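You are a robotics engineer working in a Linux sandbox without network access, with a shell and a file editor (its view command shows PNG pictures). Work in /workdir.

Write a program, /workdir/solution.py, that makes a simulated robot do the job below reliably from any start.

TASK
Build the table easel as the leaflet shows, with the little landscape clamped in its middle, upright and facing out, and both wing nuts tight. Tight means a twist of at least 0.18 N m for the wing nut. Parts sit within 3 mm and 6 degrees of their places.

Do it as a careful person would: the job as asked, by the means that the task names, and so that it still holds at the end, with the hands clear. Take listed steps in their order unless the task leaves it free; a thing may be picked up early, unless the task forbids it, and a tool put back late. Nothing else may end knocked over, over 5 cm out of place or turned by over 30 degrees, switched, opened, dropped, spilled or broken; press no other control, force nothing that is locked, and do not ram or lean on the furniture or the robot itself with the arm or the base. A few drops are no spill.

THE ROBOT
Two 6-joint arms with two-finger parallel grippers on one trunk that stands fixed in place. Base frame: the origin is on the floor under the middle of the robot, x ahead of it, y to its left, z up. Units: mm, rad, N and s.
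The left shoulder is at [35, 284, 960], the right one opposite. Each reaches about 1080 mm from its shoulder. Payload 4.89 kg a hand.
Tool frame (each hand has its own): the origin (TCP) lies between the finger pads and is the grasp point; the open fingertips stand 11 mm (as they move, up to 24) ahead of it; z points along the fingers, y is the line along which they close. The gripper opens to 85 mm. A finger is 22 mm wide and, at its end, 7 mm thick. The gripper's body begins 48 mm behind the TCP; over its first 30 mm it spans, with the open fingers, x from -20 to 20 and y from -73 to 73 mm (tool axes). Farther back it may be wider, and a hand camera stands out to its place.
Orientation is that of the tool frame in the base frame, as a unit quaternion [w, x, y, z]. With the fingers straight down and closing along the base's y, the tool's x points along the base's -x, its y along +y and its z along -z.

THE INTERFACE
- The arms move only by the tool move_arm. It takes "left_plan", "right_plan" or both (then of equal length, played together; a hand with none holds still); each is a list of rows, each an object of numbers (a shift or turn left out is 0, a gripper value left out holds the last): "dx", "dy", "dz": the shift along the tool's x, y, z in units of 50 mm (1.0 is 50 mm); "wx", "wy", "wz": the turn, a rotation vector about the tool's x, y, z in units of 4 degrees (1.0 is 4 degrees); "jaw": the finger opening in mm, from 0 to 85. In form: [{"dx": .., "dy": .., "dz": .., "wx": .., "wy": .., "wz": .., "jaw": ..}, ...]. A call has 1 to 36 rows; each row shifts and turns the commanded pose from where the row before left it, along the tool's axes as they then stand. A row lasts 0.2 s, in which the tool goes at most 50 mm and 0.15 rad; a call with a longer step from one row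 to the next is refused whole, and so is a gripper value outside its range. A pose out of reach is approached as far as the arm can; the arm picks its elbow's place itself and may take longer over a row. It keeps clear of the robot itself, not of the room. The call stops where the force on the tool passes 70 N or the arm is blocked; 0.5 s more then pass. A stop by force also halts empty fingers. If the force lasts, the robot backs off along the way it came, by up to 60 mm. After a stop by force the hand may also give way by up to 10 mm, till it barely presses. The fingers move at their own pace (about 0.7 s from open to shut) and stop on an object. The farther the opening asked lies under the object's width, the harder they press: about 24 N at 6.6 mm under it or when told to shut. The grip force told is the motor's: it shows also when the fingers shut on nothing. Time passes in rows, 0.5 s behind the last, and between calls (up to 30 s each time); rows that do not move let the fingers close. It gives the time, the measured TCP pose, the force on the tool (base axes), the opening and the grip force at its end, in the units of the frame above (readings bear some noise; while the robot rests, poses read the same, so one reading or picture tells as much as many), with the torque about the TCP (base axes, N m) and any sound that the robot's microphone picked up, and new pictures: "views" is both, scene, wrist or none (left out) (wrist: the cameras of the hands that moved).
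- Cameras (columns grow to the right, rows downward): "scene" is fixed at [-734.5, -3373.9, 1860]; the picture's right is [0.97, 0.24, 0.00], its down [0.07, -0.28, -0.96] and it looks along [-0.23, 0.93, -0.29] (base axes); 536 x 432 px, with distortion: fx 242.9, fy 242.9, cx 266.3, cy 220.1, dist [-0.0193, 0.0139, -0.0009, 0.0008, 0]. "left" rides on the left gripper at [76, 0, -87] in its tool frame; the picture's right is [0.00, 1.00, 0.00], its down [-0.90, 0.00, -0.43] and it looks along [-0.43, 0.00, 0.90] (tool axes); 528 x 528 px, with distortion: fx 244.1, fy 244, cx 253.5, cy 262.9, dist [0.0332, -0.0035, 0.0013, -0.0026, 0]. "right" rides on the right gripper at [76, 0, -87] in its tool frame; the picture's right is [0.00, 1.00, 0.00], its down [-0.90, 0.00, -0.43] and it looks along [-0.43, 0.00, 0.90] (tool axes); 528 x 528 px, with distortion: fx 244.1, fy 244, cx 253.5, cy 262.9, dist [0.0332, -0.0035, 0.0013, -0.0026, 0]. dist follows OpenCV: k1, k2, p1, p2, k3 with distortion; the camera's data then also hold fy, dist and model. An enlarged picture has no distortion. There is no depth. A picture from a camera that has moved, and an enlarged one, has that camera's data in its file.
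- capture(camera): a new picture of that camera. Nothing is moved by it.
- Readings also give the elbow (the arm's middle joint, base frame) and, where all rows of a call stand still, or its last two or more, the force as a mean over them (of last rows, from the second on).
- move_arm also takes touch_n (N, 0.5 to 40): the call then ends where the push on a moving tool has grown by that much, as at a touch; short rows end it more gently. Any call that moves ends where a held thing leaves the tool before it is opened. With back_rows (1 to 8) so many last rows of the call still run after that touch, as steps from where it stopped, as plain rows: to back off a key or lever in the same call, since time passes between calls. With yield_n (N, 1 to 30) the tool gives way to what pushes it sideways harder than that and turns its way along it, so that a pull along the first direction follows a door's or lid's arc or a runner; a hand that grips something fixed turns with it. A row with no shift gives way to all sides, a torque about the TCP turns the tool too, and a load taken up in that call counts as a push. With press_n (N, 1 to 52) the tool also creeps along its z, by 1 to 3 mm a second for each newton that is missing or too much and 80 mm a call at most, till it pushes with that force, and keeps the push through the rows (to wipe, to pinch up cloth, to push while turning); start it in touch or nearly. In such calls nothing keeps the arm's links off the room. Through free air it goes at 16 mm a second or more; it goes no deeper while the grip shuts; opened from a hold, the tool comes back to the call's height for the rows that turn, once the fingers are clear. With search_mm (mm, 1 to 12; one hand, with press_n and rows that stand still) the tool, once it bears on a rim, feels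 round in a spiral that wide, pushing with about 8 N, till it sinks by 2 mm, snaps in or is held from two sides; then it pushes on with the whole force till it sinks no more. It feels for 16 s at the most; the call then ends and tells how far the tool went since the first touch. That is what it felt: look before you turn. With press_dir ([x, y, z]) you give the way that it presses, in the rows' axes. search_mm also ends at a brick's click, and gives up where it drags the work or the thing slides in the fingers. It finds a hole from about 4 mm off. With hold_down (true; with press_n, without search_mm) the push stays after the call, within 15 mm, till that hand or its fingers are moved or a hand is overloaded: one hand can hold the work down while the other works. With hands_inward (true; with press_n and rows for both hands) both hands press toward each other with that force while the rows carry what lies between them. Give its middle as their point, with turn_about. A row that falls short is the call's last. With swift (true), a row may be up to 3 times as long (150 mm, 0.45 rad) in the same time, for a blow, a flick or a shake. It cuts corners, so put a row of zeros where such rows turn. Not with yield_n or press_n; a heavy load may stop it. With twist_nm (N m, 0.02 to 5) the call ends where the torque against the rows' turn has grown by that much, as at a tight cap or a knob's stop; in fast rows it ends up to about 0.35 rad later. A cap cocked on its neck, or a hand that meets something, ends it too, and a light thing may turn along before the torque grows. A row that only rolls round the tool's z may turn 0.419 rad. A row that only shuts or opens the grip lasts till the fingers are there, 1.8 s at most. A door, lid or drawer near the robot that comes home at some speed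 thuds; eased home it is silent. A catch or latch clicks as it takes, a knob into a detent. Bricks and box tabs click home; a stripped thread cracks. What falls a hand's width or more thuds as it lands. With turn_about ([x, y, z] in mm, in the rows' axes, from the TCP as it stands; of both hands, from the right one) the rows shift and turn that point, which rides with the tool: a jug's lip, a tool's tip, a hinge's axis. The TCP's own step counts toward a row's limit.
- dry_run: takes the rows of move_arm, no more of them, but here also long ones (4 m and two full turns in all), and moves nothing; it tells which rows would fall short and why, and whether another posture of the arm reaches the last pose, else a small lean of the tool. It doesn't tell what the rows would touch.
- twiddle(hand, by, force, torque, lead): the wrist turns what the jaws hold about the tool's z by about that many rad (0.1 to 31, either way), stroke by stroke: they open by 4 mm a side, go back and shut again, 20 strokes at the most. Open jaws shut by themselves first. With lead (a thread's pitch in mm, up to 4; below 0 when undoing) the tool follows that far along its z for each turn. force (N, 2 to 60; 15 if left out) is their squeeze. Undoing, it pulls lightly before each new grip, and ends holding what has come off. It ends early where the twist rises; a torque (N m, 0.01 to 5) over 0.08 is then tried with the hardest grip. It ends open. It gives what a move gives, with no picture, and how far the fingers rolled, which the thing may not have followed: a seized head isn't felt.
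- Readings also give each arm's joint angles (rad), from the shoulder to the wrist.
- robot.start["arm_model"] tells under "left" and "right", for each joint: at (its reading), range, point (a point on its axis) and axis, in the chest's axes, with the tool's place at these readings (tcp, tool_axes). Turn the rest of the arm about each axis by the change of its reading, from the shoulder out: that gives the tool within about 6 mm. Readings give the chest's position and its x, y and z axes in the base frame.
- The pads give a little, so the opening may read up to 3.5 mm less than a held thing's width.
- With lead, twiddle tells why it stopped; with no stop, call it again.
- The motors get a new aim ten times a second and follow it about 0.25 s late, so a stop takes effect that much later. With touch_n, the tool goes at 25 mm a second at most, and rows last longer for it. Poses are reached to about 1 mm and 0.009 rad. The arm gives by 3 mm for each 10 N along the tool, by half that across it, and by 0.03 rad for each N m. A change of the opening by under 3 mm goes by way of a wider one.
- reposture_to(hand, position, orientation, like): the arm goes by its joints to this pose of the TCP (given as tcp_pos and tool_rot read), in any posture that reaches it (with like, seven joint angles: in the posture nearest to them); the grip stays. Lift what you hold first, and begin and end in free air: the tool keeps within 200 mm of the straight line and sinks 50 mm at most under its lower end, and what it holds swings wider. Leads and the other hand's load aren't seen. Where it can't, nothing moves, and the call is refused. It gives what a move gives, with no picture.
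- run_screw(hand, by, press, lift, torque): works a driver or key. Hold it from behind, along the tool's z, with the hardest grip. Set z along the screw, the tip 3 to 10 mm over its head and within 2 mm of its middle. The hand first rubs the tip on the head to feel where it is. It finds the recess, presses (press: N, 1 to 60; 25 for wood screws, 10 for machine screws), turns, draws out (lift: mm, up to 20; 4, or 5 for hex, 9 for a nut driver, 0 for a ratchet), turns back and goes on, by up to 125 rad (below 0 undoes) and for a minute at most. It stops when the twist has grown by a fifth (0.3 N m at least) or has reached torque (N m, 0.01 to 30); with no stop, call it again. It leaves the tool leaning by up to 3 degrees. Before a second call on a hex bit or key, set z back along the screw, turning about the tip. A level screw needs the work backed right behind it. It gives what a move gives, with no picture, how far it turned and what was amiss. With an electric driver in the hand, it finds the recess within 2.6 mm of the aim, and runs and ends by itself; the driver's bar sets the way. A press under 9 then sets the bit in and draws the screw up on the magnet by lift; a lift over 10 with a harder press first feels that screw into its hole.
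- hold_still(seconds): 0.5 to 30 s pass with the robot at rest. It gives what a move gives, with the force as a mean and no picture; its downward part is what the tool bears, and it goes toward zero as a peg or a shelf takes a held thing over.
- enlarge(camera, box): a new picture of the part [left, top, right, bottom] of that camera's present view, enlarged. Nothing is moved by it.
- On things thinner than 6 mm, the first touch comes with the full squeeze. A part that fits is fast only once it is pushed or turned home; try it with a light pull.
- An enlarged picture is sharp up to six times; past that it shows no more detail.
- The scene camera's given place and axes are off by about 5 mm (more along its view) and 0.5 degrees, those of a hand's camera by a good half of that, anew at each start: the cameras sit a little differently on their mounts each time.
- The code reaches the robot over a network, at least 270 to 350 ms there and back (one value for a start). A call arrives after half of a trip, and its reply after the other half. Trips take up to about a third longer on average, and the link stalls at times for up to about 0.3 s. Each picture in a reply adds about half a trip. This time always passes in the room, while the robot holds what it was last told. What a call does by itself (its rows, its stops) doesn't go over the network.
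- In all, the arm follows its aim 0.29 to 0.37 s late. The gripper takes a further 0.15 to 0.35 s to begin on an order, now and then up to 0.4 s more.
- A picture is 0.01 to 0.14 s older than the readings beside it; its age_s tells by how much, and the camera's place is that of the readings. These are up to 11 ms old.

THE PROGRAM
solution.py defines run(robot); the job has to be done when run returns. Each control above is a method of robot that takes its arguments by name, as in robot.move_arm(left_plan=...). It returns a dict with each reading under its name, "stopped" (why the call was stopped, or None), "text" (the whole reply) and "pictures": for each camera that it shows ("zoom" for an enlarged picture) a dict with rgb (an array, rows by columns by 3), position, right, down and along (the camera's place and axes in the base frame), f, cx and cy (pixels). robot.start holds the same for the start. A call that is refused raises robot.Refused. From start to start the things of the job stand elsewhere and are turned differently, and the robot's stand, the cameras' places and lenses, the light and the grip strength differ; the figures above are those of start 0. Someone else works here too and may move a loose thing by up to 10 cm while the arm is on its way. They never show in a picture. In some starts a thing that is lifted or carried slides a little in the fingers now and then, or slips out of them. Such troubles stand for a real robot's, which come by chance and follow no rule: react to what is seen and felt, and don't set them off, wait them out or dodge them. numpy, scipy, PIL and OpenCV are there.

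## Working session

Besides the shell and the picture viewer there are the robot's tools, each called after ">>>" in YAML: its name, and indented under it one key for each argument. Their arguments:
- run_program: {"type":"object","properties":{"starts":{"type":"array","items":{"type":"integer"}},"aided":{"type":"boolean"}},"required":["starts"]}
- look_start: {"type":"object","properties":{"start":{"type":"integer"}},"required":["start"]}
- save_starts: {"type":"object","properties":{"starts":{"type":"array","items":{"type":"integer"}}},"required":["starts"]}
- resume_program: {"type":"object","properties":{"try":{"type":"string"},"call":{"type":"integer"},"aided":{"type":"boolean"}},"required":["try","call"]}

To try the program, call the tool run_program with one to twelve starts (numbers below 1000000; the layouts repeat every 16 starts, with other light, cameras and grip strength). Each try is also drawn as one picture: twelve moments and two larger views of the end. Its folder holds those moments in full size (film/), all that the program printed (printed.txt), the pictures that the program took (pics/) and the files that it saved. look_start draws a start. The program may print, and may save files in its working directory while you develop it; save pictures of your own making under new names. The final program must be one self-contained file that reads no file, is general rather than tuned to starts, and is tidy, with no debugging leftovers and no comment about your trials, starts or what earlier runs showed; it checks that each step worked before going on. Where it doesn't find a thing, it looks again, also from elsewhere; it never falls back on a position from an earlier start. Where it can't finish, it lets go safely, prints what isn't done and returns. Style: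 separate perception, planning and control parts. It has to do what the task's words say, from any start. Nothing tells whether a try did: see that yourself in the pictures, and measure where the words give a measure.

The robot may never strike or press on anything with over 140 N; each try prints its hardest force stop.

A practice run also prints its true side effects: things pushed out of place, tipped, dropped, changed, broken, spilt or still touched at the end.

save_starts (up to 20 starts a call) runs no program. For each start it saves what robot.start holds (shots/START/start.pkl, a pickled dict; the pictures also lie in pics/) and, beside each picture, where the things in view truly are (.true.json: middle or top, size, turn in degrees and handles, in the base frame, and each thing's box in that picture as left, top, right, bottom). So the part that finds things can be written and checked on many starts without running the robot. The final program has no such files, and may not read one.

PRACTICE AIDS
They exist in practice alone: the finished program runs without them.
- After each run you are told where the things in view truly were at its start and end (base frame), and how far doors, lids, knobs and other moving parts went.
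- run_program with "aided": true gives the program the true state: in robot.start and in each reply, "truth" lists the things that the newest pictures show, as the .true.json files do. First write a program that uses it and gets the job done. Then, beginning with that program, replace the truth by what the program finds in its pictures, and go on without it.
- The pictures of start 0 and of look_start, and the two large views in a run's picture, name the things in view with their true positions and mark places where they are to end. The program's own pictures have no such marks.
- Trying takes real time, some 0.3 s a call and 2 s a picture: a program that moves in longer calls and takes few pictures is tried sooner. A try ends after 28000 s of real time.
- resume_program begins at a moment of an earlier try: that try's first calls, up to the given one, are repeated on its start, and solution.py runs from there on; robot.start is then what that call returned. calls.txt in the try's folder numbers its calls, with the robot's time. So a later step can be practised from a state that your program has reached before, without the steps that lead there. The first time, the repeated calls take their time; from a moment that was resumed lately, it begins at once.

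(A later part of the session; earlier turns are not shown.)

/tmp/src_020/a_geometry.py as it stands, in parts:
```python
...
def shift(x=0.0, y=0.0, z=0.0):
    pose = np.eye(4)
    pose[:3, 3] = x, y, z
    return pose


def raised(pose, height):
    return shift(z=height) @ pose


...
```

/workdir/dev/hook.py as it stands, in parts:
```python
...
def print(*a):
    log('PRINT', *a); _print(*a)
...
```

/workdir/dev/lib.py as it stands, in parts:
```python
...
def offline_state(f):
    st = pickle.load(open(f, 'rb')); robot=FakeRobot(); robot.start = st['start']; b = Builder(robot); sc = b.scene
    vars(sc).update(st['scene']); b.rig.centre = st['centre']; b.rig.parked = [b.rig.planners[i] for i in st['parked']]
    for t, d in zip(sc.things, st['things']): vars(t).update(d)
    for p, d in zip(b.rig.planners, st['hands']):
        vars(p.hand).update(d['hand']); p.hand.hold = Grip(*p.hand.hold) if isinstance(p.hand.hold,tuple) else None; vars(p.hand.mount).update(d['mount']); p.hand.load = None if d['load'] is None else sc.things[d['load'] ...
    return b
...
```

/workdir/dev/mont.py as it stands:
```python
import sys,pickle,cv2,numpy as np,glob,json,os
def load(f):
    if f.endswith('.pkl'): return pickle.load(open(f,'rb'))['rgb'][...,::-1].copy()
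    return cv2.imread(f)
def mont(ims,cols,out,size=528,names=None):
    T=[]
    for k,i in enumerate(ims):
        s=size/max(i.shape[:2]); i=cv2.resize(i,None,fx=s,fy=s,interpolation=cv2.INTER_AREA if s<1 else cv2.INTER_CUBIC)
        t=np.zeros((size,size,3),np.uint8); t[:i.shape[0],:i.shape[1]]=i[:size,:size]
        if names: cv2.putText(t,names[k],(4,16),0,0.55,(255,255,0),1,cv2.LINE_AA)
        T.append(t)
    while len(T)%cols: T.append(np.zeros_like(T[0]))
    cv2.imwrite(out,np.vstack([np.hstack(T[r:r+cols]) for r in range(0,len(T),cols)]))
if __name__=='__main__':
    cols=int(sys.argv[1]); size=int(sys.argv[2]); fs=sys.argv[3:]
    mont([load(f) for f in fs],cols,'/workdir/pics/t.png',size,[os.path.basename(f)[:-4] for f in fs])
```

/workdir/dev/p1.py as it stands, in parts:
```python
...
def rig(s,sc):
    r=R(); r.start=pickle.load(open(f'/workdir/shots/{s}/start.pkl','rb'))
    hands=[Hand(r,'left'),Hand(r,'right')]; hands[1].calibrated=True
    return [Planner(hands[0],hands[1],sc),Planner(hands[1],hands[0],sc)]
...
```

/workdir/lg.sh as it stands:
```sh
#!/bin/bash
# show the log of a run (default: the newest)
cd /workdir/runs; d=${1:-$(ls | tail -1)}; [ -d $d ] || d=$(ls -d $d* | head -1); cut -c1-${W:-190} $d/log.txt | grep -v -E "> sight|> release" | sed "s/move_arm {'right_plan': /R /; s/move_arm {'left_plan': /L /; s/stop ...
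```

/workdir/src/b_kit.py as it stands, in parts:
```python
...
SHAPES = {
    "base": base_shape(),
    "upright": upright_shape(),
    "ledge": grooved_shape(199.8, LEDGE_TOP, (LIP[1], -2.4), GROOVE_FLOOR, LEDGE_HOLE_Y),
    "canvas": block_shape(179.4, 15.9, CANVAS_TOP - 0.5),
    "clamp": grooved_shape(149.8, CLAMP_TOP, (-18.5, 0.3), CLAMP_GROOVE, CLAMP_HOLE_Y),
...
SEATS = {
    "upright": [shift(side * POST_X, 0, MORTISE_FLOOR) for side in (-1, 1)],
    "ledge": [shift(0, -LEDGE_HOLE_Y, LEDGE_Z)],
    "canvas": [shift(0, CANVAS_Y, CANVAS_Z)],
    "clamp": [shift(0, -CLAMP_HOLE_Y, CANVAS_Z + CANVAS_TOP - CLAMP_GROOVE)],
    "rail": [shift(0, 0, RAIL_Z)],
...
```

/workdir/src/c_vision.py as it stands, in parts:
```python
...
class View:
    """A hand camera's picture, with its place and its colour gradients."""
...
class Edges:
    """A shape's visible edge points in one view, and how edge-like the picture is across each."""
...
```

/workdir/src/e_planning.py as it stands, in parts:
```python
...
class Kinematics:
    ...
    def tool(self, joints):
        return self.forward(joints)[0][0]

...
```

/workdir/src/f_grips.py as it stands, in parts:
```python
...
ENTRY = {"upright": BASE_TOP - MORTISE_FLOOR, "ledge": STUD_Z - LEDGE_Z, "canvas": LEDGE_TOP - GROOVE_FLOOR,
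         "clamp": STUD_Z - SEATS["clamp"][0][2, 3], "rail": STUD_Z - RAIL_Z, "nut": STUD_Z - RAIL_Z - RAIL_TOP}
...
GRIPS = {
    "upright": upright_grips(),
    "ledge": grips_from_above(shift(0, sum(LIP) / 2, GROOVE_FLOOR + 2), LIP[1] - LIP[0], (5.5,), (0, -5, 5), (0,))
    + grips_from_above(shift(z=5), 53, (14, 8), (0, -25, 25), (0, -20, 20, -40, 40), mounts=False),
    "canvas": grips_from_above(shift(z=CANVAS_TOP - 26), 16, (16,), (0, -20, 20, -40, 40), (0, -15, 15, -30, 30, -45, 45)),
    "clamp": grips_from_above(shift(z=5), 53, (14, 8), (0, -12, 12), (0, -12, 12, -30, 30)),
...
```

```bash
cd /workdir; ls runs | tail -30; grep -n "ledge" runs/026_start5/log.txt | head -5; W=170 ./lg.sh 026_start5 | awk '/next_carry.*ledge/{f=1} /next_carry.*canvas/{f=0} f' | head -90
```

```text
022_start15
022_start2
023_start12
023_start14
023_start15
023_start2
024_start12
024_start14
024_start15
024_start2
025_start0
025_start15
025_start4
025_start8
026_start0
026_start1
026_start10
026_start11
026_start13
026_start3
026_start4
026_start5
026_start6
026_start7
026_start8
026_start9
027_start11
028_start8
029_start8
030_start8
24:    put ledge [573.5 -97.  735.3] yaw -56 lean 0
120:> mount ledge
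121:< next_carry cpu 0 ledge right cost 4.6 slant 0 open 12.099999999999998 
122:> approach ledge
126:    fit ledge moved [-0.  -0.2  0.1  0.   0.   0.1] agree 0.96 vs truth [ 0.3 -0.1  0.4] yaw 0.5 tilt 0.0/0
< next_carry cpu 0 ledge right cost 4.6 slant 0 open 12.099999999999998 
> approach ledge
 #82 t255 L 30} tcp [350.1 423.8 1397.3] F [0.2 0.3 -0.6] T [-1. 1. 1.] gap 36.1 
 #83 t261 R 25} [12.099999999999998] tcp [551.3 -110.5 807.2] F [0.3 0. -0.1] T [-2. -1. 2.] gap 12.2 
 EXTRA {1.71 times; it has an f, cx and cy of its own: }
 fit ledge moved [-0. -0.2 0.1 0. 0. 0.1] agree 0.96 vs truth [0.3 -0.1 0.4] yaw 0.5 tilt 0.0/0
> grasp ledge
 #85 t263 R 1} tcp [551.5 -110.4 799.2] F [-0.6 -0.4 0.1] T [1. 3. 0.] gap 12.2 
 #86 t266 R 10, touch_n: 5.0} tcp [554.4 -109.5 761.5] F [-0.3 -0.4 0.8] T [-2. -1. 2.] gap 12.2 
 #87 t268 R 1} [0.0] tcp [554.3 -109.5 761.4] F [-0.2 0.4 0.4] T [-5. 0. -1.] gap 6.9 
 #88 t270 R 5} tcp [554.5 -109.5 801.8] F [-0.4 -0.7 -1.1] T [0. 1. 2.] gap 6.9 
> insert
 #89 t276 R 26} tcp [675.6 18.4 1048.6] F [-1. 0.2 -1.6] T [1. 4. 1.] gap 6.9 
 EXTRA {1.15 times; it has an f, cx and cy of its own: }
 fit ledge moved [1.1 -2.1 -4.8 -2.4 -2.8 -0.2] agree 0.87 vs truth [-0.6 -0.8 4.4] yaw 0.0 tilt 3.6/2
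 fit base moved [-0.8 -0.2 -0.1 0. 0. 0.1] agree 0.94 vs truth [-0.7 -0.5 1.1] yaw 0.5 tilt 0.0/0
 fit upright moved [-0. -0. 0. 0. 0. 0.] agree 0.00 vs truth [-0.3 0.8 1. ] yaw 0.6 tilt 0.2/0
 fit upright moved [0. 0. 0. 0. 0. 0.] agree 0.00 vs truth [0.4 -1. 0.9] yaw 0.5 tilt 0.3/0
 #92 t279 R 1} tcp [676.9 18.3 1043.6] F [0.3 -0.9 -1.5] T [-7. 2. 0.] gap 6.9 
> enter
 #93 t282 R 11, touch_n: 3.0} tcp [676.7 18.5 1033.2] F [-0.7 0.2 -1.9] T [-5. 6. -2.] gap 6.9 
> lower
 #94 t287 R 36, touch_n: 8.0} tcp [676.8 18.5 981.6] F [0.1 -0.9 -2.7] T [-11. 2. 4.] gap 6.9 row20: TOUCH 
 #95 t288 R 2} tcp [676.5 18.4 984.9] F [-0.4 -0.3 -2.1] T [-6. 3. 5.] gap 6.9 
 #96 t290 R 36, touch_n: 8.0} tcp [677.1 18.8 979.3] F [-0.2 -0.6 -2. ] T [-7. 3. 7.] gap 6.9 row5: TOUCH 
 #97 t292 R 1} tcp [677.2 18.7 981.7] F [-0.1 0.1 -2.2] T [-9. 6. 7.] gap 6.9 
 #98 t293 R 36, touch_n: 8.0} tcp [677. 19. 979.1] F [-0.4 -1.3 -0.6] T [-4. 0. 7.] gap 6.9 row4: TOUCH 
 #99 t295 R 2} tcp [676.1 18.4 981.8] F [1.5 -0.3 -4.4] T [-18. -3. 3.] gap 7.3 
 #100 t303 R 36, touch_n: 8.0} tcp [677.1 17.7 874.4] F [-1.6 -1.2 0.2] T [-1. 11. 12.] gap 7.3 
 #101 t307 R 15, touch_n: 8.0} tcp [678.2 17.8 832.7] F [-2.9 -0.9 4.2] T [-13. -13. 5.] gap 6.9 
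 #102 t308 R 10, touch_n: 5.0} tcp [678.2 17.6 832.5] F [-0.3 0.6 0.8] T [-13. -15. 5.] gap 6.9 row5: TOUCH 
 #103 t310 R 2} tcp [678. 17.3 836.2] F [-0.3 0.8 -1.9] T [-4. 0. 1.] gap 6.9 
 #104 t311 R 2, touch_n: 8.0} tcp [678.5 18.2 833.1] F [-2. -2.2 1.5] T [-14. 3. 2.] gap 6.9 
 #105 t313 R 10, touch_n: 5.0} tcp [678.4 18.1 832.7] F [-1.2 0.4 0.2] T [-15. -13. 4.] gap 6.9 row5: TOUCH 
 #106 t314 R 2} tcp [678. 18.9 836.6] F [-0.1 -0.2 -1.9] T [-6. 6. 1.] gap 6.9 
 #107 t316 R 2, touch_n: 8.0} tcp [677.2 19.1 832.4] F [0.9 -1.5 1. ] T [-13. -20. -8.] gap 6.9 
 #108 t318 R 10, touch_n: 5.0} tcp [677.1 18.9 831.9] F [2. -1.3 1.4] T [-21. -26. 2.] gap 6.9 row6: TOUCH 
 #109 t319 R 2} tcp [675.1 19.8 835. ] F [0.3 -1.4 -3. ] T [-13. -1. -5.] gap 6.9 
> withdraw
 #110 t327 R 36, touch_n: 4.0} tcp [676.8 17.5 942.9] F [-0.7 0. -1.5] T [-2. 1. 2.] gap 6.9 
 #111 t335 R 34, touch_n: 4.0} tcp [677.2 16.8 1044.9] F [0.6 -0.8 -2.1] T [-3. 2. 4.] gap 6.9 
 #112 t336 hold_still {seconds: 0.6} tcp [677.2 16.8 1045.4] F [-0.4 -0.5 -0.4] T [-2. 3. 1.] gap 6.9 
 #113 t338 R 2} tcp [677.4 16.4 1053.1] F [-0.3 -0.8 -1.6] T [-4. 0. -2.] gap 6.9 
 EXTRA {1.17 times; it has an f, cx and cy of its own: }
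 fit ledge moved [-0.2 0.3 -1.6 -0.1 0.3 0.1] agree 0.97 vs truth [0.1 -0.6 2.6] yaw -0.4 tilt 0.5/2
 fit base moved [-1.7 1.1 -0.1 0. 0. -0.6] agree 0.85 vs truth [-0.3 -0.5 0.9] yaw -0.1 tilt 0.0/0
 fit upright moved [0. 0. 0. 0. 0. 0.] agree 0.00 vs truth [-0.5 0.1 0.8] yaw -0.0 tilt 0.2/0
 fit upright moved [0. 0. 0. 0. 0. 0.] agree 0.00 vs truth [0.5 -0.5 0.7] yaw -0.1 tilt 0.3/0
 #116 t340 R 1} tcp [675.3 18.6 1046. ] F [-1.1 -0.9 -0.6] T [-3. 4. -1.] gap 6.9 
> enter
 #117 t343 R 12, touch_n: 3.0} tcp [675.4 20.3 1035. ] F [-0.2 1. -2.9] T [-2. 2. 3.] gap 6.9 
> lower
 #118 t348 R 36, touch_n: 8.0} tcp [675.4 21.1 984.1] F [-0.2 -0.3 -2.6] T [-5. 3. 5.] gap 6.9 row20: TOUCH 
 #119 t350 R 2} tcp [675.1 21.7 987.1] F [-0.4 -0.2 -1.1] T [-8. 3. 4.] gap 6.9 
 #120 t358 R 36, touch_n: 8.0} tcp [675.4 22.5 879.8] F [0.7 -1.2 -1. ] T [-12. -4. 2.] gap 6.9 
 #121 t362 R 16, touch_n: 8.0} tcp [675.4 22.4 832.6] F [-0.5 -1.2 1.2] T [-14. -15. -1.] gap 6.9 
 #122 t364 R 9, touch_n: 5.0} tcp [675.2 21.9 832.2] F [-0.2 -0.9 0.9] T [-19. -20. -1.] gap 6.9 row5: TOUCH 
 #123 t365 R 1} tcp [675.1 22.3 834.1] F [-0.1 -1. -2.9] T [-6. 0. -3.] gap 6.9 
 #124 t367 R 12, touch_n: 5.0} tcp [675.2 21.6 831.5] F [-0.4 -1.1 -0.5] T [-21. -11. -2.] gap 6.9 row7: TOUCH 
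 #125 t368 R 1} tcp [675. 21.4 834. ] F [-0.1 0.6 -2.2] T [-1. 5. -2.] gap 6.9 
 #126 t370 R 11, touch_n: 5.0} tcp [675.2 21.3 832.1] F [-0.9 0.3 -0.2] T [-8. -7. 5.] gap 6.9 row7: TOUCH 
 #127 t372 R 2} tcp [675.4 20.6 834.6] F [-0.7 0.3 -1.2] T [-6. 8. 1.] gap 6.9 
 #128 t374 R 12, touch_n: 5.0} tcp [675.7 20.7 831.8] F [-0.5 -0.9 0.1] T [-9. -4. 0.] gap 6.9 row7: TOUCH 
 #129 t375 R 2} tcp [675.8 20.6 834.8] F [-0.2 0.4 -1.1] T [-2. 9. 3.] gap 6.9 
 #130 t378 R 12, touch_n: 5.0} tcp [675.6 21.2 831.5] F [-0.1 -0.2 0.3] T [-10. -4. 2.] gap 6.9 row9: TOUCH 
 #131 t379 R 2} tcp [674.6 21. 834.3] F [1.1 0.9 -2.3] T [-3. 7. 0.] gap 6.9 
> withdraw
 #132 t387 R 36, touch_n: 4.0} tcp [675. 19.5 942. ] F [0.2 -0.5 -1.4] T [-4. 1. 4.] gap 6.9 
 #133 t395 R 35, touch_n: 4.0} tcp [676. 19.5 1047.4] F [0.3 -0.4 -1.5] T [-3. 2. 0.] gap 6.9 
 #134 t397 hold_still {seconds: 0.6} tcp [676. 19.5 1047.3] F [0.2 -0.6 -1.1] T [-1. 3. 0.] gap 6.9 
 #135 t398 R 2} tcp [675.4 19.3 1054.7] F [0.3 -0.3 -1.7] T [-2. 1. 0.] gap 6.9 
 EXTRA {1.18 times; it has an f, cx and cy of its own: }
 fit ledge moved [-0.1 0.2 -1. 0. 0.4 0.2] agree 0.97 vs truth [0.3 -0.9 1.9] yaw 0.2 tilt 0.3/2
 fit base moved [-0.7 1.2 -0.1 0. 0. -0.5] agree 0.93 vs truth [0. -0.2 0.8] yaw 0.4 tilt 0.0/0
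 fit upright moved [0. 0. 0. 0. -0. -0.] agree 0.00 vs truth [0.1 -0.1 0.7] yaw 0.4 tilt 0.2/0
 fit upright moved [-0. 0. 0. 0. -0. 0.] agree 0.00 vs truth [0.4 -1.5 0.6] yaw 0.4 tilt 0.3/0
 #138 t401 R 1} tcp [674.1 20.9 1047.1] F [-0.3 0. -2.3] T [-4. 1. -2.] gap 6.9 
> enter
 #139 t404 R 12, touch_n: 3.0} tcp [674.7 21. 1035.5] F [0.1 -0.3 -1.7] T [-4. 2. -1.] gap 6.9 
> lower
 #140 t412 R 36, touch_n: 8.0} tcp [674.5 21.4 927.1] F [0.6 0.2 0.3] T [-4. 7. 4.] gap 6.9 
 #141 t420 R 32, touch_n: 8.0} tcp [674.9 22.2 832.2] F [-0.2 0.3 -1.7] T [-3. 4. 0.] gap 6.9 
 #142 t421 R 9, touch_n: 5.0} tcp [674.8 22.6 831.2] F [-0.5 0.8 0.4] T [-10. -6. 7.] gap 6.9 row4: TOUCH 
> leave
 #143 t423 R 1} [12.099999999999998] tcp [674.2 23.3 831.3] F [-0.4 0.6 0.1] T [-2. 0. -1.] gap 12.5 
 #144 t425 R 6} tcp [675. 23.6 876.3] F [0.2 0.4 0.3] T [-1. -1. -2.] gap 12.5 
 fit base moved [-0.1 0.6 -0. 0. 0. -0.6] agree 0.95 vs truth [0.3 -0.6 0.8] yaw -0.1 tilt 0.0/0
 fit ledge moved [-0.6 -0.3 0. 0.1 -0. 1. ] agree 0.92 vs truth [0.3 -0.9 0.1] yaw -0.1 tilt 0.1/1
 fit ledge moved [-0.8 -0.3 -0.1 0.1 -0. 1. ] agree 0.92 vs truth [0.2 -0.7 0.1] yaw -0.1 tilt 0.1/1
 fit ledge moved [-0.9 -0.3 -0.1 0.1 -0. 1. ] agree 0.92 vs truth [0.2 -0.7 0.1] yaw -0.1 tilt 0.1/1
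```

```bash
cd /workdir; cat dev/lib.py; for d in runs/02[2346]_*; do awk -v d=$d '/^> sight/{s=1; next} /^> /{s=0} s && /fit (ledge|clamp|rail|upright|canvas|nut) moved/ && !done {print d, $0; s=0}' $d/log.txt; done | sed 's/  */ /g; s/\[ /[/g; s/runs\///' | python3 -c "
import sys,re
for l in sys.stdin:
    m=re.search(r'moved \[(.*?)\].*vs truth \[(.*?)\]',l)
    if not m: continue
    a=list(map(float,m[1].split())); b=list(map(float,m[2].split()))
    if max(map(abs,a[:3]))>2.2 or max(map(abs,a[3:]))>2.2 and 'nut' not in l: print(l.strip()[:150])
"
```

```text
import sys, glob, json, pickle, time
sys.path.insert(0,'/workdir/dev')
from mont import mont
for f in sorted(glob.glob('/workdir/src/*.py')): exec(compile(open(f).read(),f,'exec'))
np.set_printoptions(precision=2,suppress=True,linewidth=160)
def truth_of(s):
    th={}
    for c in ['left','right','scene']:
        for t in json.load(open(f'/workdir/shots/{s%16}/pics/000_{c}.true.json'))['things']: th[(t['name'],tuple(t['centre']))]=t
    return list(th.values())
def draw(shape,pose,view,blockers=(),im=None):
    im=np.asarray(view.lens['rgb'])[...,::-1].copy() if im is None else im
    e=Edges(shape,pose,view,blockers)
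    if len(e.points)==0: return im
    o,s=e.match(1.5)
    for p,oo,ss in zip(e.pixels,o,s):
        cv2.circle(im,tuple(np.rint(p*16).astype(int)),14,(0,255,0) if abs(oo)<1.8*e.slack and ss>.2 else (0,0,255),-1,cv2.LINE_AA,4)
    return im
def load_survey(s):
    d=pickle.load(open(f'/workdir/data/s{s}.pkl','rb')); st=d['start']; side=d['main']
    m=Mount(pose_from_axes(st['arm_model'][side]['tool_axes'],st[side+'_tcp_pos']),st['pictures'][side])
    return d,m,[View(p,m,85) for p in d['wide']],[View(p,m,85) for p in d['zoom']]
def load_fits(run):
    F=pickle.load(open(f'/workdir/runs/{run}/fits.pkl','rb')); cache={}
    for f in F:
        vs=[]
        for lens,given,corr,col,op in f['views']:
            if id(lens) not in cache:
                m=Mount.__new__(Mount); m.given,m.correction,m.table_colour,m.lens=given,corr,col,lens
                cache[id(lens)]=View(lens,m,op)
            vs.append(cache[id(lens)])
        f['views']=vs; f['shape']=SHAPES[f['kind']]; f['blockers']=[(SHAPES[k],p) for k,p in f['blockers']]
    return F
class FakeRobot: pass
def offline_state(f):
    st = pickle.load(open(f, 'rb')); robot=FakeRobot(); robot.start = st['start']; b = Builder(robot); sc = b.scene
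    vars(sc).update(st['scene']); b.rig.centre = st['centre']; b.rig.parked = [b.rig.planners[i] for i in st['parked']]
    for t, d in zip(sc.things, st['things']): vars(t).update(d)
    for p, d in zip(b.rig.planners, st['hands']):
        vars(p.hand).update(d['hand']); p.hand.hold = Grip(*p.hand.hold) if isinstance(p.hand.hold,tuple) else None; vars(p.hand.mount).update(d['mount']); p.hand.load = None if d['load'] is None else sc.things[d['load']]
    return b
from PIL import Image
def run_views(run, b, lo=1, hi=10**6, zoom=False):
    out=[]
    for f in sorted(glob.glob(f'/workdir/runs/{run}/pics/*.png')):
        n,cam=f.split('/')[-1][:-4].split('_')[:2]
        if not lo<=int(n)<=hi or cam not in ('left','right'): continue
        j=json.load(open(f[:-4]+'.json')); j['rgb']=np.array(Image.open(f).convert('RGB'))
        hand=b.rig.planners[cam=='right'].hand
        j={**hand.mount.lens, **j}
        v=View(j,hand.mount,85); v.n=int(n); out.append(v)
    return out
024_start14 fit upright moved [-0.1 3.8 -1.7 1.7 -0. -0. ] agree 0.88 vs truth [2.2 0.5 1. ] yaw 0.2 tilt 15.1/16
024_start14 fit ledge moved [-0.5 0.6 3.4 0.8 -2.3 -0.1] agree 0.94 vs truth [-0.2 0.1 -1.1] yaw -0.5 tilt 2.5/2
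024_start15 fit ledge moved [0.3 0. -3.3 -1. -1.3 -0.2] agree 0.96 vs truth [0.3 0. 1.3] yaw -0.2 tilt 1.3/1
024_start15 fit clamp moved [-0.7 -1.4 -2.3 -0. 2.9 -0. ] agree 0.46 vs truth [-0.5 1.1 7.8] yaw -0.0 tilt 3.0/1
024_start2 fit clamp moved [-0.3 -0.1 -3. -0. 2.7 -0. ] agree 0.96 vs truth [0.2 -0. 0.6] yaw 0.2 tilt 2.9/3
026_start11 fit upright moved [0.1 3.6 -0.6 1.8 -0. 0. ] agree 0.95 vs truth [3.5 -0. 1.3] yaw 0.4 tilt 15.0/16
026_start13 fit canvas moved [5.3 -0.3 -1.2 -0. -2.1 0. ] agree 0.57 vs truth [2.6 1.2 7.6] yaw 0.4 tilt 2.0/0
026_start13 fit clamp moved [-0.1 0.1 -4.5 0. -0.1 -0. ] agree 0.98 vs truth [0.2 0.2 1.8] yaw -0.1 tilt 0.2/0
026_start3 fit clamp moved [0.9 -0.3 -2.5 0. 0.9 -0. ] agree 0.93 vs truth [-0.6 0.2 0.2] yaw -0.0 tilt 1.1/1
026_start5 fit ledge moved [1.1 -2.1 -4.8 -2.4 -2.8 -0.2] agree 0.87 vs truth [-0.6 -0.8 4.4] yaw 0.0 tilt 3.6/2
```

```bash
cd /workdir; W=150 ./lg.sh 024_start15 | grep -A14 "fit clamp moved \[-0.7 -1.4" | cut -c1-150; W=150 ./lg.sh 026_start13 | grep -A8 "fit canvas moved \[5.3"; for s in 10 11; do echo == $s; W=150 ./lg.sh 026_start$s | awk '/next_carry.*clamp/{f=1} f' | head -42; done
```

```text
 fit clamp moved [-0.7 -1.4 -2.3 -0. 2.9 -0. ] agree 0.46 vs truth [-0.5 1.1 7.8] yaw -0.0 tilt 3.0/1
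 fit clamp moved [0.1 -0.9 -9.3 0. 0.7 0. ] agree 0.98 vs truth [0.1 0.8 0.8] yaw 0.0 tilt 0.8/1
 fit base moved [0.3 0.1 -0. 0. 0. -0. ] agree 0.94 vs truth [0.4 0.2 0.3] yaw -0.0 tilt 0.0/0
 fit canvas moved [-0.2 -0. -0. 0.1 -0. -0. ] agree 0.80 vs truth [-0.5 0.6 -0.3] yaw -0.1 tilt 1.3/1
 fit upright moved [0. 0. 0. -0. -0. 0.] agree 0.00 vs truth [1.1 0. 0.2] yaw -0.1 tilt 0.1/0
 fit upright moved [0. 0. 0. 0. 0. 0.] agree 0.00 vs truth [0.8 -0.2 0.2] yaw -0.0 tilt 0.3/0
 #168 t479 R 1} tcp [464.1 -496.1 1032.3] F [1.9 -0.2 -1. ] T [0. 0. 3.] gap 52.5 
> enter
 #169 t482 R 12, touch_n: 3.0} tcp [465. -495. 1020.5] F [-0.9 0.3 -1.5] T [2. -3. 1.] gap 52.5 
> lower
 #170 t488 R 21, touch_n: 8.0} tcp [464.9 -496.1 957.9] F [-0.9 -0.2 -0.4] T [1. 4. 5.] gap 52.5 
 #171 t489 R 9, touch_n: 5.0} tcp [464.9 -496. 955.4] F [-1.1 0.1 0.9] T [9. 8. 8.] gap 52.5 stopped in row 5 (right ha
> leave
 #172 t491 R 1} [67.0] tcp [464.9 -495.9 955.4] F [0. -0.9 -0.4] T [-5. 0. 0.] gap 67.3 
 #173 t493 R 6} tcp [465.4 -494.9 1000.5] F [0. 0.7 0.6] T [-1. 3. -1.] gap 67.3 
 fit canvas moved [5.3 -0.3 -1.2 -0. -2.1 0. ] agree 0.57 vs truth [2.6 1.2 7.6] yaw 0.4 tilt 2.0/0
 fit canvas moved [4.1 0.1 -6.6 -0. -2. -0. ] agree 0.72 vs truth [1.5 1. 2.2] yaw 0.3 tilt 1.9/0
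 fit canvas moved [0.6 0.1 -8.5 -0. -0.4 -0. ] agree 0.72 vs truth [0.1 0.1 0.3] yaw 0.3 tilt 0.3/0
 fit base moved [-0. 0. 0. 0. 0. 0.] agree 0.92 vs truth [-0.1 -0.4 0.8] yaw 0.1 tilt 0.0/0
 fit ledge moved [-0.2 -0. 0. 0.1 -0. -0.1] agree 0.81 vs truth [-0. -0.8 0.4] yaw 0.0 tilt 0.3/1
 #106 t327 R 3} tcp [720.6 28.9 953.4] F [0.3 0.9 -0.3] T [1. 2. 2.] gap 16.0 
> enter
 #107 t331 R 11, touch_n: 3.0} tcp [719.6 30.3 939.5] F [0. -0.8 -0.8] T [-1. -4. 8.] gap 16.0 
> lower
== 10
< next_carry cpu 1 clamp right cost 5.0 slant 0 open 67 
 #127 t394 L 26} tcp [346.9 424. 1396.2] F [0.1 0.8 -1. ] T [-2. -4. 0.] gap 31.9 
 #128 t400 R 22} tcp [690.6 -186.3 1134.9] F [-0.2 0.8 -0.1] T [0. 1. 1.] gap 85.2 
 EXTRA {3.86 times; it has an f, cx and cy of its own: }
 #131 t406 R 18} tcp [698.7 39.9 1050. ] F [0.8 0.3 -1.3] T [0. -1. 0.] gap 85.2 
 EXTRA {2.57 times; it has an f, cx and cy of its own: }
 #134 t412 R 23} tcp [686.8 33.5 1051.3] F [-1. -0.2 0.1] T [0. 1. -1.] gap 85.2 
 EXTRA {3.06 times; it has an f, cx and cy of its own: }
 #137 t418 R 15} tcp [589.8 217.2 957. ] F [-0.3 -0.2 -0.3] T [-4. 1. -1.] gap 85.2 
 EXTRA {2.97 times; it has an f, cx and cy of its own: }
 #140 t425 R 21} tcp [514.9 -62.1 954.9] F [0. 0.3 0.9] T [0. 2. 0.] gap 85.2 
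 EXTRA {2.83 times; it has an f, cx and cy of its own: }
< calibrate cpu 4 
> approach clamp
 #143 t434 R 24} [67.0] tcp [810. -143.1 791.3] F [0.9 -0.1 -0.4] T [-2. 2. 0.] gap 67.2 
 EXTRA {2.19 times; it has an f, cx and cy of its own: }
 fit clamp moved [0.7 -0.6 -0.3 0. 0. 0.4] agree 0.98 vs truth [-0.5 -1. 0.5] yaw 0.1 tilt 0.0/0
> grasp clamp
 #145 t436 R 1} tcp [810.1 -142.8 783.1] F [-0.4 -0.1 -0.3] T [-2. 1. 1.] gap 67.2 
 #146 t439 R 10, touch_n: 5.0} tcp [810.9 -143. 745.7] F [0.7 -0.6 -0.3] T [0. -4. -1.] gap 67.2 
 #147 t442 R 1} [0.0] tcp [810.9 -143. 745.9] F [0.3 0.8 -0.2] T [2. 0. 2.] gap 52.8 
 #148 t444 R 6} tcp [811.6 -143.4 784.4] F [-1.1 -0.7 -0.3] T [-4. -6. -2.] gap 52.8 
> insert
 #149 t450 R 20} tcp [686.5 29.3 1032.1] F [-0.6 -0.6 -0.8] T [-1. 0. -3.] gap 52.8 
 EXTRA {1.43 times; it has an f, cx and cy of its own: }
 fit clamp moved [0.6 -1.1 -0.2 -0. -0.5 0. ] agree 0.97 vs truth [-0. -1. 0.2] yaw 0.4 tilt 0.3/0
 fit base moved [0.6 -0.1 -0. 0. 0. -0. ] agree 0.92 vs truth [0.8 0. 0.1] yaw 0.0 tilt 0.0/0
 fit canvas moved [-0.3 -0.2 -0. 0.2 0. -0.2] agree 0.81 vs truth [0.3 -0.2 -1. ] yaw -0.2 tilt 1.6/1
 fit upright moved [0. 0. 0. -0. 0. -0.] agree 0.00 vs truth [0.3 0.3 -1.1] yaw 0.0 tilt 0.2/0
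 fit upright moved [0. 0. 0. -0. -0. 0.] agree 0.00 vs truth [1.5 0.9 -1. ] yaw 0.0 tilt 0.3/0
 #152 t453 R 1} tcp [687.2 32.1 1023.7] F [-0.7 -0.2 -1.3] T [0. 0. 3.] gap 52.8 
> enter
 #153 t457 R 12, touch_n: 3.0} tcp [686.2 33.3 1014.2] F [-1.1 -0.1 -1. ] T [0. -2. -2.] gap 52.8 
> lower
 #154 t460 R 22, touch_n: 8.0} tcp [686.4 33.5 988.6] F [-1. 0.5 -0.8] T [-8. -14. -1.] gap 52.8 stopped in row 12 (rig
 #155 t462 R 2} tcp [686.5 32.4 991.8] F [0.3 -0.2 -0.9] T [1. -3. 1.] gap 52.8 
 #156 t465 R 14, touch_n: 8.0} tcp [686.9 31.9 958.8] F [-1. -0.5 -4.6] T [0. 10. -5.] gap 52.8 stopped in row 14 (right 
 #157 t467 R 2} tcp [687.3 32.9 962.8] F [-0.8 -0.4 -3.6] T [-6. 9. -3.] gap 52.8 
 #158 t469 R 4, touch_n: 8.0} tcp [687.2 31.6 954.8] F [-0.1 -0.1 3.5] T [9. 15. -8.] gap 52.8 
 #159 t470 R 3} tcp [687.5 31.3 959.1] F [0.3 0.4 -4.7] T [0. 7. -3.] gap 52.8 
 #160 t472 R 3, touch_n: 8.0} tcp [688.6 32.2 955. ] F [-3.1 -0.9 3.8] T [7. 12. -11.] gap 52.8 
 #161 t474 R 3} tcp [688.2 31.7 958.6] F [-0.1 -1.4 -5.6] T [0. 10. -6.] gap 52.8 
== 11
< next_carry cpu 2 clamp right cost 1.6 slant 0 open 67 
> approach clamp
 #169 t504 R 36} [67.0] tcp [474.8 -698.6 829.3] F [0.2 0.3 -0.5] T [-2. -2. -1.] gap 67.2 
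 #170 t506 R 4} tcp [457.4 -715.7 788.9] F [0. -0.4 0.1] T [0. -2. -1.] gap 67.2 
 EXTRA {2.19 times; it has an f, cx and cy of its own: }
 fit clamp moved [0.5 -0.7 0.4 0. 0. 0.1] agree 0.97 vs truth [-0.2 0. 0.8] yaw -0.1 tilt 0.0/0
> grasp clamp
 #172 t508 R 1} tcp [456.6 -715.3 779.9] F [-1.2 0.1 0. ] T [0. 1. 1.] gap 67.2 
 #173 t511 R 9, touch_n: 5.0} tcp [458.3 -715.7 745.8] F [0.3 -0.8 -0.8] T [-1. -1. 1.] gap 67.2 
 #174 t513 R 1} [0.0] tcp [458.1 -716.5 746.1] F [0.2 0.1 1.6] T [-16. -3. 0.] gap 52.7 
 #175 t515 R 5} tcp [457.7 -716.4 784.9] F [0.1 0.3 -0.9] T [-6. -1. 3.] gap 52.7 
> insert
 #176 t523 R 28} tcp [435.9 -447.6 1033.4] F [0.7 0.7 -1.5] T [2. -2. 3.] gap 52.7 
 EXTRA {1.45 times; it has an f, cx and cy of its own: }
 fit clamp moved [0.3 -0.3 0.2 0. 0.2 -0. ] agree 0.95 vs truth [-0.6 -0.5 0.2] yaw -0.2 tilt 0.3/1
 fit base moved [0.8 0.4 0. 0. 0. 0. ] agree 0.95 vs truth [-0.1 -0.3 0.5] yaw -0.4 tilt 0.0/0
 fit canvas moved [0.2 -0.2 -0. 0.3 0.1 -0.2] agree 0.81 vs truth [-0.7 -0.7 0.4] yaw -0.6 tilt 1.4/1
 fit upright moved [0. 0. 0. 0. 0. 0.] agree 0.00 vs truth [1.1 -0. 0.2] yaw -0.4 tilt 0.3/0
 fit upright moved [0. 0. 0. 0. 0. 0.] agree 0.00 vs truth [0.2 -1.3 0.3] yaw -0.4 tilt 0.1/0
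 #179 t527 R 2} tcp [440.1 -447.4 1022.9] F [-0.5 0.3 -0.3] T [-1. 1. -1.] gap 52.7 
> enter
 #180 t530 R 11, touch_n: 3.0} tcp [440.2 -448.9 1012.3] F [0.1 -0.8 -1.1] T [-5. 2. 1.] gap 52.7 
> lower
 #181 t532 R 21, touch_n: 8.0} tcp [440.7 -448.1 996.3] F [-0.4 0.1 -1.7] T [-2. -2. 0.] gap 52.7 stopped in row 8 (righ
 #182 t534 R 2} tcp [440.2 -447.6 999.3] F [0.2 -0.6 -0.3] T [-3. 1. -5.] gap 52.7 
 #183 t536 R 17, touch_n: 8.0} tcp [440.1 -447.2 993.8] F [-0.6 0.7 -0.1] T [-1. 1. 3.] gap 52.7 stopped in row 5 (righ
 #184 t537 R 2} tcp [440. -447.9 996.7] F [0.4 -0.4 -0.5] T [-1. -3. 0.] gap 52.7 
 #185 t541 R 16, touch_n: 8.0} tcp [438.7 -448.6 962.2] F [1.3 -0.5 -4.1] T [-24. 2. 8.] gap 52.7 stopped in row 15 (
 #186 t542 R 1} tcp [437.9 -447.8 964.7] F [0.6 -0.6 -5.5] T [-28. -1. 2.] gap 52.7 
 #187 t544 R 6, touch_n: 8.0} tcp [439.7 -448.8 961.3] F [-0.3 -0.5 -2.4] T [-32. -1. 1.] gap 52.7 stopped in row 5 (ri
 #188 t545 R 2} tcp [440.3 -449.5 963.2] F [0.1 0. -5.4] T [-21. 6. 1.] gap 52.7 
 #189 t547 R 5, touch_n: 8.0} tcp [440.9 -449.2 961.2] F [-0.2 0.6 -2.3] T [-24. -6. 6.] gap 52.7 stopped in row 4 (ri
 #190 t548 R 2} tcp [440.8 -448.6 963.4] F [-0.4 -0.6 -5.9] T [-24. 4. 3.] gap 52.7 
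 #191 t550 R 5, touch_n: 8.0} tcp [441. -448.3 959.7] F [-0.3 -0.5 -0.5] T [-33. -2. 0.] gap 52.7 stopped in row 5 (ri
 #192 t552 R 1} tcp [439.2 -447.2 960.9] F [-0.1 -0.8 -5.1] T [-30. -1. 2.] gap 52.7 
> withdraw
 #193 t557 R 21, touch_n: 4.0} tcp [439.7 -447.9 1026.6] F [-0.8 -0.6 -4.5] T [-4. 0. 1.] gap 52.7 
 #194 t558 hold_still {seconds: 0.6} tcp [439.8 -447.9 1026.5] F [-1.1 0.4 -3.6] T [1. -1. 1.] gap 52.7 
 #195 t563 R 36, touch_n: 12.0} tcp [440. -447.1 995.3] F [-0.7 -0.3 -1.9] T [-14. -1. -3.] gap 52.7 stopped in row 19 
> leave
 #196 t564 R 1} [67.0] tcp [439.5 -446.2 995.8] F [-1.2 0.7 -0.9] T [2. -2. 1.] gap 67.1 
 #197 t567 R 6} tcp [439.1 -447.2 1040.7] F [-0.3 0.2 -0.6] T [-1. 2. 2.] gap 67.1 heard: thud
```

```bash
cd /workdir; ls runs/026_start11 | head -20; cat dev/p1.py; cat > dev/v1.py <<'E'
exec(open('/workdir/dev/lib.py').read())
b=offline_state(sorted(glob.glob('/workdir/runs/026_start11/state_*.pkl'))[0]); m=b.rig.planners[1].hand.mount
def fake(tool,op):
    cam=tool@m.given; pic=dict(m.lens); pic.update(position=cam[:3,3],right=cam[:3,0],down=cam[:3,1],along=cam[:3,2]); return View(pic,m,op)
for kind in ('ledge','clamp'):
    seat=SEATS[kind][0]
    for vp in [(0,0,14),(0,-30,14),(0,-42,14),(0,-55,14),(0,-70,14),(0,-42,40),(0,-55,40),(0,-70,40),(0,42,14),(0,55,14),(0,70,14),(0,55,40),(0,-85,14),(0,-85,30)]:
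        out=[]
        for g in [g for g in GRIPS[kind] if g.mounts and g.opening==max(x.opening for x in GRIPS[kind] if x.mounts)][:15:3]:
            pose=seat@raised(shift(*vp),ENTRY[kind]); v=fake(pose@g.pose,g.width)
            bl=[(SHAPES[kind],pose)]+([(SHAPES['canvas'],SEATS['canvas'][0])] if kind=='clamp' else [])
            n=[]
            for s in SEATS['upright']:
                e=Edges(SHAPES['upright'],s,v,bl); n.append(int((e.points[:,2]>230).sum()))
            out.append(tuple(n))
        print(kind,vp,out)
E
OMP_NUM_THREADS=1 python3 dev/v1.py
```

```text
calls.txt
film
film.png
log.txt
ov_031_0.jpg
ov_039_0.jpg
ov_039_1.jpg
ov_049_0.jpg
ov_051_0.jpg
ov_061_0.jpg
ov_061_1.jpg
ov_063_0.jpg
ov_069_0.jpg
ov_074_0.jpg
ov_093_0.jpg
ov_100_0.jpg
ov_100_1.jpg
ov_108_0.jpg
ov_111_0.jpg
ov_118_0.jpg
exec(open('/workdir/dev/lib.py').read())
NAMES={'base':'easel base','upright':'easel upright','ledge':'dark easel ledge','canvas':'little landscape','clamp':'pale easel clamp','rail':'head rail','nut':'wing nut','leaflet':'leaflet'}
cal=pickle.load(open('/workdir/data/cal.pkl','rb'))
import os
def scene_of(s):
    f=f'/workdir/data/scene{s}.pkl'
    sc=Scene(1000,1000)
    if not os.path.exists(f):
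        d,m,w,z=load_survey(s); m.correction=cal[s][0]; base=cal[s][1]; m.table_colour=table_colour(w,base[:3,3],720)
        sc.table=base[2,3]; sc.base.pose=base
        lost=sc.find([t for t in sc.things if t.kind!='holder'],w,base[:3,3],520); sc.map_clutter(w)
        print('lost',[t.kind for t in lost],'leaflet',sc.leaflet.pose[:3,3],heading(sc.leaflet.pose),'canvas',heading(sc.canvas.pose))
        pickle.dump((sc.table,[t.pose for t in sc.things],sc.clutter),open(f,'wb'))
    sc.table,poses,sc.clutter=pickle.load(open(f,'rb'))
    for t,p in zip(sc.things,poses): t.pose=p
    sc.mark_ground(); return sc
class R: pass
def rig(s,sc):
    r=R(); r.start=pickle.load(open(f'/workdir/shots/{s}/start.pkl','rb'))
    hands=[Hand(r,'left'),Hand(r,'right')]; hands[1].calibrated=True
    return [Planner(hands[0],hands[1],sc),Planner(hands[1],hands[0],sc)]
def play(s,flip=0,routes=False):
        sc=scene_of(s); pl=rig(s,sc); ch=Chooser(sc,pl); t0=time.time(); sc.face_from_leaflet()
        sc.base.pose=sc.base.pose@turn('z',flip); out=f'{s} {flip}: '; worst=999
        for p in pl: p.hand.joints=p.PARKED; p.hand.aim=p.arm.tool(p.PARKED)
        for kind in ORDER:
            for k in range(6):
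                if not any(t.seat is None for t in sc.of_kind(kind)): break
                th,c=ch.next_carry(kind)
                if c is None:
                    out+=kind[:3].upper()+' NONE | '; th.seat=sc.open_seats(kind)[0]; th.pose=sc.base.pose@th.seat; continue
                tool=th.pose@c.grip.pose; p=c.planner
                out+='%s %s %.1f t%.0f%s| '%(kind[:3],p.hand.side[0],c.cost,pose_slant(tool),' RELAY' if c.seat is None else '')
                p.hand.calibrated=True
                goal=c.goal if c.seat is None else sc.base.pose@c.seat
                for q in (p.arm.solve(tool),p.arm.solve(goal@c.grip.pose)):
                    worst=min(worst,sphere_gaps(p.arm.spheres(q)[None],p.other.arm.spheres(p.PARKED)[None])[0])
                if routes:
                    t1=time.time(); p.other.joints=p.PARKED; p.other.aim=p.other.arm.tool(p.PARKED)
                    if p.route(tool@shift(z=-STANDOFF),round(c.grip.opening)) is None: out+='NOROUTE1 '
                    p.hand.aim=raised(tool,LIFT); p.hand.joints=p.arm.solve(p.hand.aim); th.pose=None
                    g=raised(goal,LIFT) if c.seat is None else goal@entry_stages(kind,c.seat)[0]
                    r=p.route(g@c.grip.pose,round(c.grip.width),(th.shape,inv(c.grip.pose)))
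                    if r is None: out+='NOROUTE2 '
                    if time.time()-t1>6: out+='(%.0fs) '%(time.time()-t1)
                    p.hand.aim=goal@c.grip.pose@shift(z=-STANDOFF); p.hand.joints=p.arm.solve(p.hand.aim)
                sc.holder_empty|=th is sc.canvas
                th.pose,th.seat=goal,c.seat
        print(out,'other %.0f'%worst,round(time.time()-t0),flush=True)
if __name__=='__main__':
  for s in map(int,sys.argv[2:]): play(s,routes='r' in sys.argv[1],flip=180*('f' in sys.argv[1]))
ledge (0, 0, 14) [(0, 0), (0, 0)]
ledge (0, -30, 14) [(0, 0), (0, 0)]
ledge (0, -42, 14) [(0, 21), (20, 0)]
ledge (0, -55, 14) [(26, 93), (91, 21)]
ledge (0, -70, 14) [(73, 105), (105, 64)]
ledge (0, -42, 40) [(0, 0), (0, 0)]
ledge (0, -55, 40) [(14, 24), (20, 11)]
ledge (0, -70, 40) [(91, 99), (97, 89)]
ledge (0, 42, 14) [(0, 95), (101, 0)]
ledge (0, 55, 14) [(0, 104), (104, 0)]
ledge (0, 70, 14) [(3, 103), (103, 3)]
ledge (0, 55, 40) [(0, 105), (105, 0)]
ledge (0, -85, 14) [(97, 105), (104, 97)]
ledge (0, -85, 30) [(97, 105), (104, 97)]
clamp (0, 0, 14) [(0, 0), (0, 2), (0, 0), (0, 49), (0, 0)]
clamp (0, -30, 14) [(2, 53), (0, 30), (12, 71), (0, 68), (2, 64)]
clamp (0, -42, 14) [(0, 102), (0, 97), (0, 106), (0, 96), (0, 103)]
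clamp (0, -55, 14) [(0, 104), (4, 104), (0, 106), (57, 97), (0, 104)]
clamp (0, -70, 14) [(0, 105), (35, 104), (0, 106), (96, 97), (0, 104)]
clamp (0, -42, 40) [(0, 74), (9, 73), (0, 94), (0, 96), (6, 101)]
clamp (0, -55, 40) [(0, 104), (30, 103), (0, 106), (18, 97), (0, 104)]
clamp (0, -70, 40) [(17, 105), (84, 104), (0, 106), (82, 98), (0, 104)]
clamp (0, 42, 14) [(0, 0), (0, 5), (0, 0), (0, 61), (0, 0)]
clamp (0, 55, 14) [(0, 70), (0, 60), (2, 77), (0, 84), (10, 83)]
clamp (0, 70, 14) [(0, 104), (0, 104), (0, 106), (22, 97), (0, 103)]
clamp (0, 55, 40) [(0, 6), (0, 27), (0, 49), (0, 96), (12, 59)]
clamp (0, -85, 14) [(0, 105), (39, 104), (0, 106), (97, 92), (0, 104)]
clamp (0, -85, 30) [(16, 105), (78, 104), (0, 106), (97, 98), (0, 104)]
```

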